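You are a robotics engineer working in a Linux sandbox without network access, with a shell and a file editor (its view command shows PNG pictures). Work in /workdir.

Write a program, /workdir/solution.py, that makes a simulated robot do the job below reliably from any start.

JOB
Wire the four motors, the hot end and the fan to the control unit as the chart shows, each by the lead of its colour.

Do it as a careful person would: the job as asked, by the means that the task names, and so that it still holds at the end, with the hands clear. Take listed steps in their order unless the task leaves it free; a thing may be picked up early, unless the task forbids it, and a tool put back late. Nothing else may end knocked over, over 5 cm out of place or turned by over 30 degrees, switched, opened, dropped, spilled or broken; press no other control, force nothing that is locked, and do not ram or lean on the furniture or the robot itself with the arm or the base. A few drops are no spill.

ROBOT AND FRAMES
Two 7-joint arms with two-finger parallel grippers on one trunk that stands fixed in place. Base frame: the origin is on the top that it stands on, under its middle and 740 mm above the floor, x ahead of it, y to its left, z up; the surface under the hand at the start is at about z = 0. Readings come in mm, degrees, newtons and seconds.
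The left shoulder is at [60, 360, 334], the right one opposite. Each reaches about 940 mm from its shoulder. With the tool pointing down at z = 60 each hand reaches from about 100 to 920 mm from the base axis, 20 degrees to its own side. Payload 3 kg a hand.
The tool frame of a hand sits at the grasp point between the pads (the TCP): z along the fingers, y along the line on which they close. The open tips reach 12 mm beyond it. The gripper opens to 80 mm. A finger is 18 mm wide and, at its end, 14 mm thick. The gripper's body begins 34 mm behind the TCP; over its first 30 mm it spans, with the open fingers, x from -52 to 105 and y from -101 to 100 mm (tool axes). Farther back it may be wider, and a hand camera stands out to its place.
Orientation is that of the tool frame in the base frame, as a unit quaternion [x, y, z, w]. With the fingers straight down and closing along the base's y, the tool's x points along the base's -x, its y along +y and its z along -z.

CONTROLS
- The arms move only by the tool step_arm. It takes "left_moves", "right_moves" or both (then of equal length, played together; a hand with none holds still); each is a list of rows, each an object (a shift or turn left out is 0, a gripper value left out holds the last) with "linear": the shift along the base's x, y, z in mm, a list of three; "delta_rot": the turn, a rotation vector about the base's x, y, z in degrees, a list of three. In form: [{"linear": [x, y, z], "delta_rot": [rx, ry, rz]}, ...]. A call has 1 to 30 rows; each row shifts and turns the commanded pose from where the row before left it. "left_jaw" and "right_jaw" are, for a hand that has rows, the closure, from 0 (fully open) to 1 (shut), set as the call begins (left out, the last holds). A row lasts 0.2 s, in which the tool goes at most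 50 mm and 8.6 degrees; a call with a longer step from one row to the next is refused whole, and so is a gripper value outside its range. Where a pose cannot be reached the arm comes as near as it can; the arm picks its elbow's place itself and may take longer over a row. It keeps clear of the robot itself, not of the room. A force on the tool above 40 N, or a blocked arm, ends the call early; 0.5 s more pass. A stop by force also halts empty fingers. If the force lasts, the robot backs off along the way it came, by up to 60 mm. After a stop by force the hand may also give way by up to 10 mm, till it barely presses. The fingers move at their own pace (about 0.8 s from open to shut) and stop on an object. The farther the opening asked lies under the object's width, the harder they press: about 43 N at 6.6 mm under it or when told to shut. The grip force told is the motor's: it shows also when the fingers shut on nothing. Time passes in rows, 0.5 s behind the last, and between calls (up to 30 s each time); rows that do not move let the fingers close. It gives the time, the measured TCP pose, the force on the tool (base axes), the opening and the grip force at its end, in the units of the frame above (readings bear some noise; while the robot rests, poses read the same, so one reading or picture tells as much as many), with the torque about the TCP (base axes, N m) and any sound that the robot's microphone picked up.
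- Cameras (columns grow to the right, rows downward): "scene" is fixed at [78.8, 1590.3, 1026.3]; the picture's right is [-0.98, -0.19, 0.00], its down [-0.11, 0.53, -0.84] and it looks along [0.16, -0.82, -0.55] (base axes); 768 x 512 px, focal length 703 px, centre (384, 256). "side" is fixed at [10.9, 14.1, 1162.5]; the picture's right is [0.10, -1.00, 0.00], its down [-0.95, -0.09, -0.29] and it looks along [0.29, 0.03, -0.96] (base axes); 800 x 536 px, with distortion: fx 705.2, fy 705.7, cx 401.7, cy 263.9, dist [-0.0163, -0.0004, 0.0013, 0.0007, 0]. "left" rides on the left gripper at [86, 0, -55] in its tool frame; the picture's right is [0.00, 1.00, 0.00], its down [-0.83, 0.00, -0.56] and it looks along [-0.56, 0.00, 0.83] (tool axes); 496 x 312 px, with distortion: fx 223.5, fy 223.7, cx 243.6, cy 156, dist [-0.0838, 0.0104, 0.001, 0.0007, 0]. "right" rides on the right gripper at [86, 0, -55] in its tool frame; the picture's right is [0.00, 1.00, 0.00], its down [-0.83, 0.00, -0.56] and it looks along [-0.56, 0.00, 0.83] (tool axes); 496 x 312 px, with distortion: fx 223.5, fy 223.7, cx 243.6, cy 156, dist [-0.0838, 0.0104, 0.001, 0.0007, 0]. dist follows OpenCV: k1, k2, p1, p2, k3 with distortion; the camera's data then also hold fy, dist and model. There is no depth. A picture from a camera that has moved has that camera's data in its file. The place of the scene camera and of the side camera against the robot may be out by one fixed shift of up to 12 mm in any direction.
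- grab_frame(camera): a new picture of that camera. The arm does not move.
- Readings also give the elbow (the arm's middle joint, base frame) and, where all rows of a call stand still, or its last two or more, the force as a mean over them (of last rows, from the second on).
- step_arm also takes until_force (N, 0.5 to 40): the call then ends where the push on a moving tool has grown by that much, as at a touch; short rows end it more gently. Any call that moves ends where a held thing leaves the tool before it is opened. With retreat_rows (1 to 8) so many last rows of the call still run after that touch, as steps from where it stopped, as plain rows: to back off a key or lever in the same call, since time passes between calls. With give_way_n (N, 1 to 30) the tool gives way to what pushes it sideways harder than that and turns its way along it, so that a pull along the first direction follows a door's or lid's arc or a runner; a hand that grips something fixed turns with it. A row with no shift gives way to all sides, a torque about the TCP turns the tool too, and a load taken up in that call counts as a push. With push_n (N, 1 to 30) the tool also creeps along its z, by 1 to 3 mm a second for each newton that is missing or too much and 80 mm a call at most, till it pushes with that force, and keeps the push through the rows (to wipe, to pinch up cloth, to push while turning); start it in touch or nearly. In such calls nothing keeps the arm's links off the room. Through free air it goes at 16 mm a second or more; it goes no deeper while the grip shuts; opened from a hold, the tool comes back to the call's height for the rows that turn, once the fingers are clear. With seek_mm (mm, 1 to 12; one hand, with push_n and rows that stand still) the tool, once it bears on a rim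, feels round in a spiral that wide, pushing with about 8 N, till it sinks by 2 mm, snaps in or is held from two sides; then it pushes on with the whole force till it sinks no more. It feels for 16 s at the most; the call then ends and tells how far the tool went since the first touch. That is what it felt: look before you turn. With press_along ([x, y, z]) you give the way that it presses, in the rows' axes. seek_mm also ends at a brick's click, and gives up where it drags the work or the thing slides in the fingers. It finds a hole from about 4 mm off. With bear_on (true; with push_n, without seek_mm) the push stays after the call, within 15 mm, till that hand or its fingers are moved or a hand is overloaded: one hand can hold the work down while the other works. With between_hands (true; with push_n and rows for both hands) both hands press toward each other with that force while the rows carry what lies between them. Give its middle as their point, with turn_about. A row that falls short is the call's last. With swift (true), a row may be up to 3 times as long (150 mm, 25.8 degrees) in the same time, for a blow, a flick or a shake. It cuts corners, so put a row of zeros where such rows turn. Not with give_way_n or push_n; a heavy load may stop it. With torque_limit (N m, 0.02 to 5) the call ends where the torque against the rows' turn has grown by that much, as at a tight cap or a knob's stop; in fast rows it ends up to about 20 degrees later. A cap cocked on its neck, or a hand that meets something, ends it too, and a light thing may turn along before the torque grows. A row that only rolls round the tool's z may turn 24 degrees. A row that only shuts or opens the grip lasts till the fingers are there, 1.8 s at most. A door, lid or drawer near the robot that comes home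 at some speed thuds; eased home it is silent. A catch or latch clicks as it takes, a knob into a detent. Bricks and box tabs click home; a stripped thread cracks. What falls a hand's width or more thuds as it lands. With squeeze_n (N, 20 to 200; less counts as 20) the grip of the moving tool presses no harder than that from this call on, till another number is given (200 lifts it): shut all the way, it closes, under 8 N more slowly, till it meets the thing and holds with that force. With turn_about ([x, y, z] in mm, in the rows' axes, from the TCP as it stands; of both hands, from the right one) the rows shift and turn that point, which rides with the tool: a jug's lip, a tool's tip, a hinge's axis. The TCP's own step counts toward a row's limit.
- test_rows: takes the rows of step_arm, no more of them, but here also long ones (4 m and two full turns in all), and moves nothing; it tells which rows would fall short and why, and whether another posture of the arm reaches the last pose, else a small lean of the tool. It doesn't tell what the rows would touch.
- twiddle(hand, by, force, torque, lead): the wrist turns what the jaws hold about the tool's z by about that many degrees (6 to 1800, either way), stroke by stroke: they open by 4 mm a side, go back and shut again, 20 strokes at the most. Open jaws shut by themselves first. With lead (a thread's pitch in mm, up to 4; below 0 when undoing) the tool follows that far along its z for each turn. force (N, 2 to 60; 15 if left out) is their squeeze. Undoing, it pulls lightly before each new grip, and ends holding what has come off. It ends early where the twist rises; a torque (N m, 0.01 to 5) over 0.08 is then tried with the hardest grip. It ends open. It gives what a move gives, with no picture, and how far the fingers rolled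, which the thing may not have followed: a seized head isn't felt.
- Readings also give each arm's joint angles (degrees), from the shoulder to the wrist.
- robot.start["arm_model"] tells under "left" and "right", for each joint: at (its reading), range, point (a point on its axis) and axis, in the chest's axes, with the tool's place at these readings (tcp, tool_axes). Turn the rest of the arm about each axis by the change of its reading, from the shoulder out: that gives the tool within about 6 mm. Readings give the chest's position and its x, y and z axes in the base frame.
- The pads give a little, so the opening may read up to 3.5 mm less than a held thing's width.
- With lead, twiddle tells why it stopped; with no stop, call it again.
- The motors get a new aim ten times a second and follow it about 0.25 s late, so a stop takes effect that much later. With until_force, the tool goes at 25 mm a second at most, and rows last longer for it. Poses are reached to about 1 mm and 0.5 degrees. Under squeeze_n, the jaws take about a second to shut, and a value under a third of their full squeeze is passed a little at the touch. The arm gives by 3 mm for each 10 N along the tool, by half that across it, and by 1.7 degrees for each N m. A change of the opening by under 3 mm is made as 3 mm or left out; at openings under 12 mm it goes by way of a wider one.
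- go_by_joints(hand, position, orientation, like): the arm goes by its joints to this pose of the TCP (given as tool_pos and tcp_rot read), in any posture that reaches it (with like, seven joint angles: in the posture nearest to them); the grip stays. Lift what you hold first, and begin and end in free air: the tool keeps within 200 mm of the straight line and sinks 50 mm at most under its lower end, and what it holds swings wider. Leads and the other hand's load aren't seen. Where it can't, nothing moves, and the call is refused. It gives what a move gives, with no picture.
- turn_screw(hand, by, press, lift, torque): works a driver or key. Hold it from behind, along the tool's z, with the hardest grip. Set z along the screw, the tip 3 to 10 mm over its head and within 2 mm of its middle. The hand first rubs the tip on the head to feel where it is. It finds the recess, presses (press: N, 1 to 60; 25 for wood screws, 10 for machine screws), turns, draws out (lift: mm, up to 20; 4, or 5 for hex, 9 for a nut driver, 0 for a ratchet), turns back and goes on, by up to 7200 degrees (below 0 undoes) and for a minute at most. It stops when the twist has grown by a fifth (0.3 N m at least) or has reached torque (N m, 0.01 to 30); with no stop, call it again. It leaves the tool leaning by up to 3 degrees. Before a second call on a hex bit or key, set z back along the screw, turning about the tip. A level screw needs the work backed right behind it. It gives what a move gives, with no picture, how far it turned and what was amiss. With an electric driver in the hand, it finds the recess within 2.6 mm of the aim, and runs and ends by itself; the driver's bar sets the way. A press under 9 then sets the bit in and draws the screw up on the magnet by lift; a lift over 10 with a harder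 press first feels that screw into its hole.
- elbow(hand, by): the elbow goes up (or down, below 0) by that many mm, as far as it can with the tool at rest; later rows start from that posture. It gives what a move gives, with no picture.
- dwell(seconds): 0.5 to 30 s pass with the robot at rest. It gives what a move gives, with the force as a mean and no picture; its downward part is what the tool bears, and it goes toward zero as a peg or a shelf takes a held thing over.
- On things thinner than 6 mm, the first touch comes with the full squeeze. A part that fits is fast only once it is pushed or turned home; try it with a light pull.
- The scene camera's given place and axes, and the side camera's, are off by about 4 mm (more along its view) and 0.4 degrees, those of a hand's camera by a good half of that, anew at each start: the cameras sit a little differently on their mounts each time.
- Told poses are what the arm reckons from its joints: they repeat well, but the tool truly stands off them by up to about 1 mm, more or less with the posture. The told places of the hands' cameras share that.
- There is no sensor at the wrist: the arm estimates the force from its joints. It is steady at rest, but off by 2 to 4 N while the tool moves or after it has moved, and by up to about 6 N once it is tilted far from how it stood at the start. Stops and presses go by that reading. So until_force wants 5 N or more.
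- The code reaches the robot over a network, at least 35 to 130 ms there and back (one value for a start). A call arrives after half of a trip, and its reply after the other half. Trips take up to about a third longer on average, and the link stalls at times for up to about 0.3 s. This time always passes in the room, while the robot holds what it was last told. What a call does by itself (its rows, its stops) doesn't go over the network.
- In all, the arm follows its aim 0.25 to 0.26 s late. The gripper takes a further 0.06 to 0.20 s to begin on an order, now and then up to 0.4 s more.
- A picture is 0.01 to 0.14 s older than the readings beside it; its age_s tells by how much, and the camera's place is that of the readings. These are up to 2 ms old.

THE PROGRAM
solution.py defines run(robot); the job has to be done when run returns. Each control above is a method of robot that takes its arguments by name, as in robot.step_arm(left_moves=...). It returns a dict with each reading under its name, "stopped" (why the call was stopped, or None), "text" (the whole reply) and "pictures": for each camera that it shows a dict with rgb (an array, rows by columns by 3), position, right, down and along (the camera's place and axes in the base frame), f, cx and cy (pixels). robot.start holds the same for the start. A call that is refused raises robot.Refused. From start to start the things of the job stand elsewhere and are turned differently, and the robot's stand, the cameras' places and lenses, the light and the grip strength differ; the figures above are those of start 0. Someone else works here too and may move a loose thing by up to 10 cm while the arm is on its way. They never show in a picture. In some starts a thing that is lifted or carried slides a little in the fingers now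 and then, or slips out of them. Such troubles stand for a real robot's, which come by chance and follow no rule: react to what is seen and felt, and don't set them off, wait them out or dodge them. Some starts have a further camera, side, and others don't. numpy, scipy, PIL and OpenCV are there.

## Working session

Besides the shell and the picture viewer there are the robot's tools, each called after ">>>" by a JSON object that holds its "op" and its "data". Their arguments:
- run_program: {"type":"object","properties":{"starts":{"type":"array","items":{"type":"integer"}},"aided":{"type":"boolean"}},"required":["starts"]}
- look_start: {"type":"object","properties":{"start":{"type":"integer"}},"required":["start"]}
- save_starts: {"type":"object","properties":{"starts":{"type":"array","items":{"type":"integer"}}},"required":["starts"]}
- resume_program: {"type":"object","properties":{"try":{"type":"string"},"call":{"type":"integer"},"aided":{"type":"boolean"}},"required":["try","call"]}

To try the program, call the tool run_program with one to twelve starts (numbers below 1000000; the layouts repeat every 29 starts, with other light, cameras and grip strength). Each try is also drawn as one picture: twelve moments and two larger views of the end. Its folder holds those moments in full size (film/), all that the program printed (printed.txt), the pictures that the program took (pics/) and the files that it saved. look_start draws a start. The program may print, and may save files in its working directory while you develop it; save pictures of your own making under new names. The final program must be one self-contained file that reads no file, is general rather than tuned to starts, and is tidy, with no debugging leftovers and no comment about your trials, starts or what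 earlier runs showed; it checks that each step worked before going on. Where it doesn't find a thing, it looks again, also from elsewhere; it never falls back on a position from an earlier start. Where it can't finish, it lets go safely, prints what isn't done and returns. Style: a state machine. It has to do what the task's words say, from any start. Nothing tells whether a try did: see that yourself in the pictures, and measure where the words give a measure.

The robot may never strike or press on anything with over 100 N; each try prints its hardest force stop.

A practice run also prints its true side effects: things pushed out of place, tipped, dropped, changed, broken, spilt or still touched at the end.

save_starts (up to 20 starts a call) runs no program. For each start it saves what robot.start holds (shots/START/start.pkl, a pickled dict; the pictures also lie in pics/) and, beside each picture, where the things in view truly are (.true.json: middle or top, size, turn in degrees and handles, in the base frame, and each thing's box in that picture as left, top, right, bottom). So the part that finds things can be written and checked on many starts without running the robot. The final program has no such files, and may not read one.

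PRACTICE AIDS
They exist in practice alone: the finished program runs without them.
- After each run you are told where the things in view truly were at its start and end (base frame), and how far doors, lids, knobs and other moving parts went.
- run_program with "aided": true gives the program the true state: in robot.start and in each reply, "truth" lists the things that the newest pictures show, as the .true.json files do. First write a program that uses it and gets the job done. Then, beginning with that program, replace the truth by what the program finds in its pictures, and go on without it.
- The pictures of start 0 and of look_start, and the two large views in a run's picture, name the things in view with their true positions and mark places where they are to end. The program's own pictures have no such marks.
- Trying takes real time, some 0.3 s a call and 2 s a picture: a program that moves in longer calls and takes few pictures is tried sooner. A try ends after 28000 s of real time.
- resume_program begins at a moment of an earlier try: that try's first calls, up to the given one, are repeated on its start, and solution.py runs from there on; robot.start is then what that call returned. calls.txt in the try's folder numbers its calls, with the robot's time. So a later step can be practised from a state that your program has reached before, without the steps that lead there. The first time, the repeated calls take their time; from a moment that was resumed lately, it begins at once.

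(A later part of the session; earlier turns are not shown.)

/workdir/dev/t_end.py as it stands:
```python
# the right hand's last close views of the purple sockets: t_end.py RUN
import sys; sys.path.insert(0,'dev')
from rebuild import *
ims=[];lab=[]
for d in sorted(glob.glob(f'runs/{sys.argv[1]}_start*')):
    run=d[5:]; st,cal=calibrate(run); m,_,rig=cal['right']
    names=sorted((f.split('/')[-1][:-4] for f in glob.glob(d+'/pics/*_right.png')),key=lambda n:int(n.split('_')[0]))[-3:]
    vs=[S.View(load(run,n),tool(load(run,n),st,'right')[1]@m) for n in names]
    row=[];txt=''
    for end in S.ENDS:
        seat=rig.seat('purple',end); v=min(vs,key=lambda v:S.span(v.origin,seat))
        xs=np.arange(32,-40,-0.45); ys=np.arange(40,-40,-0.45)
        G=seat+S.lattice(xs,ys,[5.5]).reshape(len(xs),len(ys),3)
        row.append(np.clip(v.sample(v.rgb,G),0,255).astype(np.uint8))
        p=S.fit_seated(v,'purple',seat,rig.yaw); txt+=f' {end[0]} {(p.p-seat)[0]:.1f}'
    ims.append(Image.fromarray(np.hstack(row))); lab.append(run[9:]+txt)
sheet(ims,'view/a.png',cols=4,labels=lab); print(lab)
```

>>> {"op": "run_program", "data": {"starts": [20046,20047,20048,20049,20050]}}

```text
start 20046: the program ran to its end; ended at 716 s after 426 calls; force stops 0; side effects: none; picture: runs/092_start20046/film.png
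truly, at the start (base frame, mm): red lead middle [184.0, 156.0, 3.0]; red plug middle [189.0, -27.0, 6.0], turned -178.0 degrees; red plug middle [179.0, 339.0, 6.0], turned 2.0 degrees; green lead middle [430.0, 354.0, 3.0]; green plug middle [412.0, 172.0, 8.0], turned 175.0 degrees; green plug middle [453.0, 536.0, 6.0], turned -8.0 degrees; blue lead middle [397.0, 246.0, 3.0]; blue plug middle [413.0, 64.0, 6.0], turned -175.0 degrees; blue plug middle [382.0, 428.0, 6.0], turned 5.0 degrees; yellow lead middle [146.0, -65.0, 3.0]; yellow plug middle [164.0, -248.0, 6.0], turned -174.0 degrees; yellow plug middle [128.0, 117.0, 6.0], turned 6.0 degrees; orange lead middle [215.0, -150.0, 3.0]; orange plug middle [193.0, -332.0, 6.0], turned 173.0 degrees; orange plug middle [237.0, 31.0, 6.0], turned -7.0 degrees; purple lead middle [403.0, -197.0, 3.0]
truly, at the end (base frame, mm): red lead middle [360.0, 150.0, 21.0]; red plug middle [454.0, 190.0, 37.0], turned -90.0 degrees; red plug middle [454.0, 120.0, 36.0], turned -90.0 degrees; green lead middle [387.0, 221.0, 21.0]; green plug middle [454.0, 88.0, 37.0], turned -89.0 degrees; green plug middle [454.0, 350.0, 36.0], turned -89.0 degrees; blue lead middle [374.0, 163.0, 16.0]; blue plug middle [454.0, 56.0, 36.0], turned -90.0 degrees; blue plug middle [454.0, 270.0, 36.0], turned -89.0 degrees; yellow lead middle [372.0, -86.0, 23.0]; yellow plug middle [453.0, 24.0, 37.0], turned -88.0 degrees; yellow plug middle [453.0, -190.0, 37.0], turned -91.0 degrees; orange lead middle [385.0, -138.0, 25.0]; orange plug middle [454.0, -8.0, 36.0], turned -89.0 degrees; orange plug middle [454.0, -270.0, 36.0], turned -90.0 degrees; purple lead middle [361.0, -85.0, 16.0]
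Setback: the jaws stopped at 1.9 mm, so they do not have the purple lead alone
All six leads are wired.

start 20047: the program ran to its end; ended at 595 s after 371 calls; force stops 0; side effects: none; picture: runs/092_start20047/film.png
truly, at the start (base frame, mm): red lead middle [274.0, 400.0, 3.0]; red plug middle [227.0, 223.0, 6.0], turned 165.0 degrees; red plug middle [321.0, 577.0, 6.0], turned -15.0 degrees; green lead middle [223.0, 296.0, 6.0]; green plug middle [247.0, 115.0, 6.0], turned -173.0 degrees; green plug middle [203.0, 478.0, 6.0], turned 7.0 degrees; blue lead middle [339.0, 333.0, 3.0]; blue plug middle [344.0, 150.0, 6.0], turned -179.0 degrees; blue plug middle [335.0, 516.0, 6.0], turned 1.0 degrees; yellow lead middle [145.0, -44.0, 3.0]; yellow plug middle [193.0, -221.0, 6.0], turned -165.0 degrees; yellow plug middle [97.0, 132.0, 6.0], turned 15.0 degrees; orange lead middle [256.0, -107.0, 3.0]; orange plug middle [316.0, -280.0, 6.0], turned -161.0 degrees; orange plug middle [196.0, 66.0, 6.0], turned 19.0 degrees; purple lead middle [404.0, -110.0, 3.0]
truly, at the end (base frame, mm): red lead middle [358.0, 201.0, 18.0]; red plug middle [453.0, 171.0, 36.0], turned -92.0 degrees; red plug middle [454.0, 240.0, 36.0], turned -91.0 degrees; green lead middle [385.0, 271.0, 27.0]; green plug middle [454.0, 400.0, 36.0], turned -89.0 degrees; green plug middle [454.0, 138.0, 37.0], turned -90.0 degrees; blue lead middle [372.0, 216.0, 18.0]; blue plug middle [454.0, 320.0, 36.0], turned -89.0 degrees; blue plug middle [453.0, 107.0, 37.0], turned -94.0 degrees; yellow lead middle [374.0, -36.0, 21.0]; yellow plug middle [454.0, 74.0, 36.0], turned -90.0 degrees; yellow plug middle [454.0, -140.0, 36.0], turned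 -90.0 degrees; orange lead middle [386.0, -89.0, 22.0]; orange plug middle [454.0, 41.0, 37.0], turned -88.0 degrees; orange plug middle [454.0, -220.0, 36.0], turned -91.0 degrees; purple lead middle [361.0, -36.0, 15.0]
All six leads are wired.

start 20048: the program ran to its end; ended at 775 s after 454 calls; force stops 0; side effects: none; picture: runs/092_start20048/film.png
truly, at the start (base frame, mm): red lead middle [212.0, 254.0, 3.0]; red plug middle [204.0, 71.0, 6.0], turned 178.0 degrees; red plug middle [219.0, 437.0, 6.0], turned -2.0 degrees; green lead middle [378.0, 390.0, 4.0]; green plug middle [407.0, 211.0, 6.0], turned -166.0 degrees; green plug middle [355.0, 570.0, 6.0], turned 9.0 degrees; blue lead middle [417.0, 299.0, 3.0]; blue plug middle [459.0, 121.0, 6.0], turned -167.0 degrees; blue plug middle [377.0, 477.0, 9.0], turned 10.0 degrees; yellow lead middle [179.0, -42.0, 3.0]; yellow plug middle [231.0, -217.0, 6.0], turned -163.0 degrees; yellow plug middle [127.0, 134.0, 6.0], turned 17.0 degrees; orange lead middle [414.0, -102.0, 3.0]; orange plug middle [418.0, -285.0, 6.0], turned -179.0 degrees; orange plug middle [411.0, 81.0, 6.0], turned 1.0 degrees; purple lead middle [328.0, -121.0, 3.0]
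truly, at the end (base frame, mm): red lead middle [359.0, 200.0, 18.0]; red plug middle [454.0, 240.0, 36.0], turned -91.0 degrees; red plug middle [454.0, 170.0, 37.0], turned -89.0 degrees; green lead middle [386.0, 271.0, 18.0]; green plug middle [454.0, 138.0, 36.0], turned -90.0 degrees; green plug middle [454.0, 400.0, 36.0], turned -89.0 degrees; blue lead middle [375.0, 210.0, 18.0]; blue plug middle [454.0, 106.0, 37.0], turned -90.0 degrees; blue plug middle [454.0, 320.0, 37.0], turned -89.0 degrees; yellow lead middle [372.0, -34.0, 24.0]; yellow plug middle [454.0, 74.0, 37.0], turned -90.0 degrees; yellow plug middle [454.0, -140.0, 37.0], turned -92.0 degrees; orange lead middle [390.0, -87.0, 16.0]; orange plug middle [454.0, -220.0, 37.0], turned -90.0 degrees; orange plug middle [454.0, 42.0, 36.0], turned -90.0 degrees; purple lead middle [360.0, -38.0, 17.0]
All six leads are wired.

start 20049: the program ran to its end; ended at 772 s after 440 calls; force stops 0; side effects: none; picture: runs/092_start20049/film.png
truly, at the start (base frame, mm): red lead middle [391.0, 346.0, 3.0]; red plug middle [446.0, 171.0, 6.0], turned -162.0 degrees; red plug middle [335.0, 520.0, 6.0], turned 18.0 degrees; green lead middle [238.0, 203.0, 5.0]; green plug middle [168.0, 34.0, 6.0], turned 158.0 degrees; green plug middle [296.0, 377.0, 7.0], turned -19.0 degrees; blue lead middle [340.0, 298.0, 3.0]; blue plug middle [397.0, 124.0, 6.0], turned -162.0 degrees; blue plug middle [283.0, 472.0, 6.0], turned 18.0 degrees; yellow lead middle [220.0, -74.0, 3.0]; yellow plug middle [241.0, -256.0, 6.0], turned -174.0 degrees; yellow plug middle [200.0, 107.0, 6.0], turned 6.0 degrees; orange lead middle [387.0, -280.0, 3.0]; orange plug middle [343.0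, -457.0, 6.0], turned 166.0 degrees; orange plug middle [431.0, -102.0, 6.0], turned -14.0 degrees; purple lead middle [370.0, -205.0, 3.0]
truly, at the end (base frame, mm): red lead middle [358.0, 153.0, 17.0]; red plug middle [453.0, 121.0, 36.0], turned -93.0 degrees; red plug middle [454.0, 190.0, 36.0], turned -91.0 degrees; green lead middle [384.0, 221.0, 28.0]; green plug middle [454.0, 88.0, 36.0], turned -90.0 degrees; green plug middle [454.0, 350.0, 36.0], turned -89.0 degrees; blue lead middle [375.0, 167.0, 22.0]; blue plug middle [453.0, 270.0, 37.0], turned 91.0 degrees; blue plug middle [453.0, 57.0, 37.0], turned 87.0 degrees; yellow lead middle [372.0, -86.0, 25.0]; yellow plug middle [454.0, 24.0, 37.0], turned -90.0 degrees; yellow plug middle [454.0, -190.0, 36.0], turned -90.0 degrees; orange lead middle [385.0, -138.0, 26.0]; orange plug middle [454.0, -270.0, 36.0], turned -91.0 degrees; orange plug middle [454.0, -9.0, 37.0], turned -89.0 degrees; purple lead middle [361.0, -79.0, 16.0]
Setback: the orange plug did not go into the device
All six leads are wired.

start 20050: the program ran to its end; ended at 715 s after 413 calls; force stops 0; side effects: none; picture: runs/092_start20050/film.png
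truly, at the start (base frame, mm): red lead middle [179.0, 149.0, 3.0]; red plug middle [115.0, -22.0, 6.0], turned 160.0 degrees; red plug middle [243.0, 320.0, 6.0], turned -20.0 degrees; green lead middle [300.0, 183.0, 3.0]; green plug middle [284.0, 1.0, 6.0], turned 175.0 degrees; green plug middle [317.0, 366.0, 6.0], turned -5.0 degrees; blue lead middle [406.0, 181.0, 3.0]; blue plug middle [427.0, -1.0, 6.0], turned -173.0 degrees; blue plug middle [385.0, 363.0, 6.0], turned 7.0 degrees; yellow lead middle [364.0, -152.0, 4.0]; yellow plug middle [381.0, -333.0, 6.0], turned -178.0 degrees; yellow plug middle [351.0, 30.0, 6.0], turned 0.0 degrees; orange lead middle [406.0, -311.0, 3.0]; orange plug middle [397.0, -494.0, 6.0], turned 177.0 degrees; orange plug middle [415.0, -128.0, 6.0], turned -3.0 degrees; purple lead middle [360.0, -159.0, 3.0]
truly, at the end (base frame, mm): red lead middle [359.0, 95.0, 20.0]; red plug middle [454.0, 70.0, 37.0], turned -90.0 degrees; red plug middle [454.0, 140.0, 37.0], turned -91.0 degrees; green lead middle [387.0, 171.0, 21.0]; green plug middle [454.0, 300.0, 36.0], turned -89.0 degrees; green plug middle [454.0, 38.0, 37.0], turned -90.0 degrees; blue lead middle [375.0, 112.0, 15.0]; blue plug middle [454.0, 6.0, 37.0], turned -89.0 degrees; blue plug middle [454.0, 220.0, 36.0], turned -90.0 degrees; yellow lead middle [373.0, -135.0, 18.0]; yellow plug middle [454.0, -26.0, 37.0], turned -89.0 degrees; yellow plug middle [454.0, -240.0, 36.0], turned -90.0 degrees; orange lead middle [385.0, -188.0, 26.0]; orange plug middle [454.0, -320.0, 36.0], turned -90.0 degrees; orange plug middle [454.0, -58.0, 37.0], turned -90.0 degrees; purple lead middle [362.0, -118.0, 19.0]
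All six leads are wired.
```

```bash
cd /workdir && rm -f view/a.png; python3 dev/t_end.py 092; cmp solution.py dev/final_090.py && echo "solution unchanged"; for d in runs/09[012]_start*; do cmp -s $d/solution.py solution.py || echo differs $d; done; grep -H -i "setback\|come off\|not done" runs/09[012]_start*/printed.txt | cut -c1-190; grep -n -i "open(\|import \|DBG\|truth" solution.py; python3 -m py_compile solution.py && echo compiles
```

```text
092_start20046 [(0.81, [464.0, 42.0]), (0.86, [463.0, 36.0]), (0.81, [465.0, 43.0]), (0.84, [464.0, 38.0])]
092_start20047 [(0.88, [463.0, 89.0]), (0.85, [465.0, 85.0]), (0.85, [463.0, 88.0]), (0.83, [466.0, 86.0])]
092_start20048 [(0.86, [463.0, 90.0]), (0.88, [466.0, 91.0]), (0.86, [465.0, 90.0]), (0.87, [464.0, 90.0])]
092_start20049 [(0.88, [464.0, 41.0]), (0.88, [464.0, 38.0]), (0.83, [530.0, 243.0]), (0.85, [465.0, 38.0])]
092_start20050 [(0.87, [462.0, -5.0]), (0.84, [467.0, -12.0]), (0.86, [464.0, -6.0]), (0.82, [468.0, -13.0])]
['20046 d -1.5 u -1.5', '20047 d -2.0 u -1.0', '20048 d -1.5 u -1.0', '20049 d -1.0 u 0.0', '20050 d -1.0 u -0.5']
solution unchanged
runs/090_start20033/printed.txt:Setback: the right arm did not arrive: stopped in row 3 (right hand): the held thing left the tool; the commanded pose is now the measured one
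runs/091_start20035/printed.txt:Setback: the right arm did not arrive: stopped in row 3 (right hand): the held thing left the tool; the commanded pose is now the measured one
runs/091_start20035/printed.txt:Setback: the orange lead is caught, or has slipped
runs/091_start20035/printed.txt:Setback: the left arm did not arrive: stopped in row 5 (left hand): the held thing left the tool; the commanded pose is now the measured one
runs/091_start20037/printed.txt:Setback: the green plug did not go into the device
runs/091_start20044/printed.txt:Setback: the left arm did not arrive: stopped in row 6 (right hand): the held thing left the tool; the commanded pose is now the measured one
runs/092_start20046/printed.txt:Setback: the jaws stopped at 1.9 mm, so they do not have the purple lead alone
runs/092_start20049/printed.txt:Setback: the orange plug did not go into the device
6:from collections import namedtuple
7:from itertools import permutations, product
9:import cv2
10:import numpy as np
11:from scipy import ndimage
12:from scipy.sparse.csgraph import dijkstra
13:from scipy.spatial import cKDTree
14:from scipy.spatial.transform import Rotation
compiles
```

View /workdir/view/a.png

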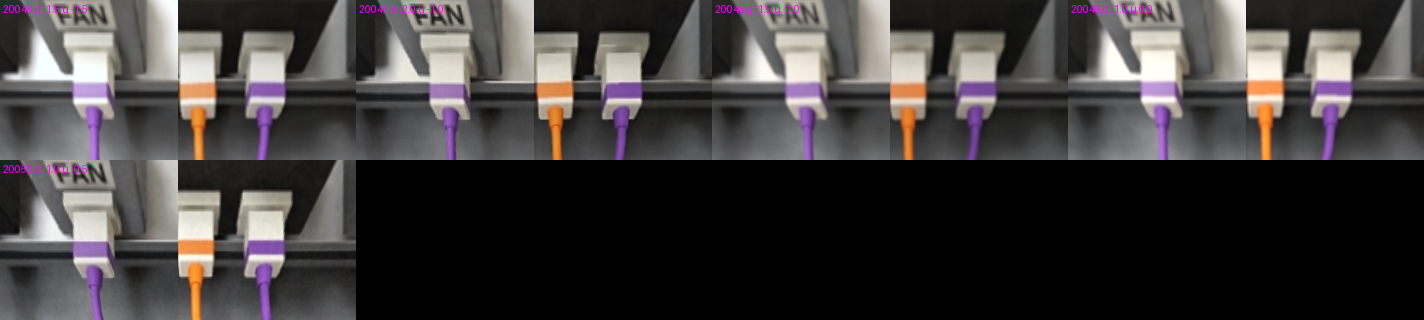

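View /workdir/view/b.png

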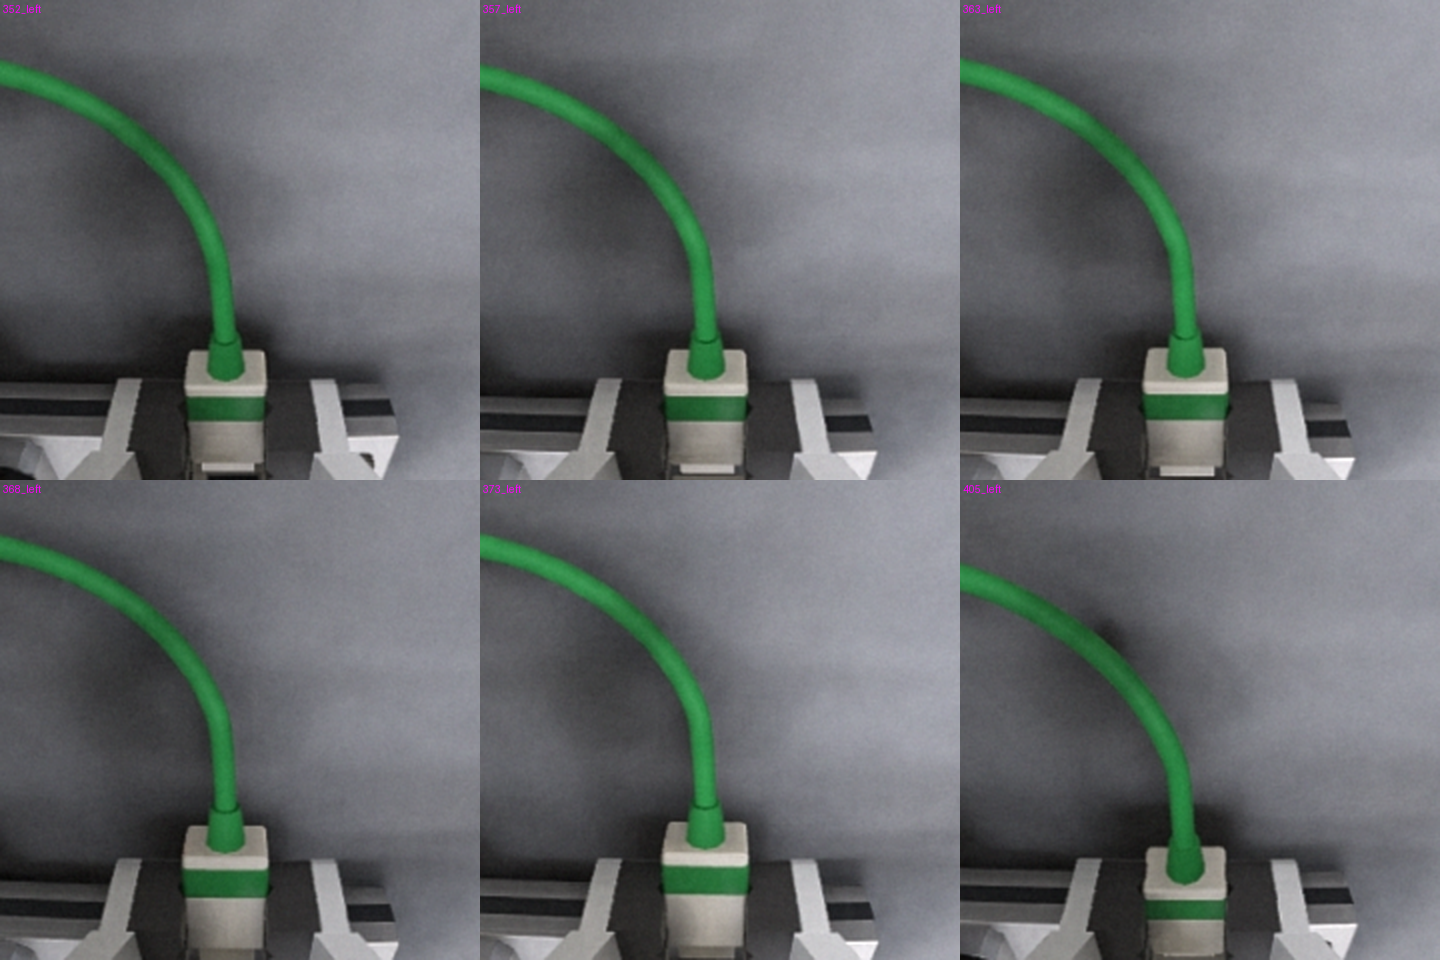

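View /workdir/runs/092_start20049/film.png

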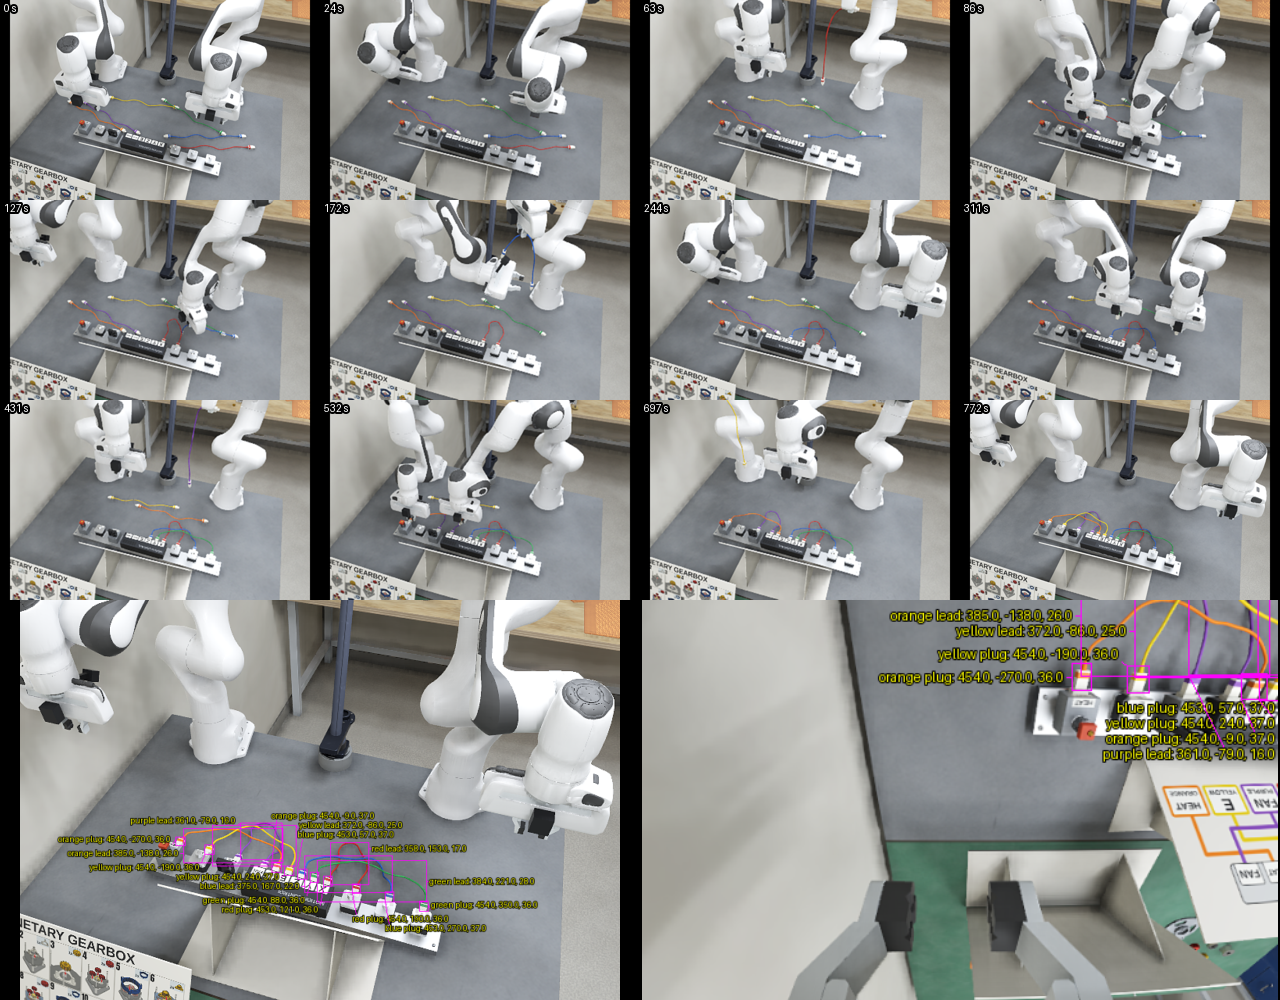

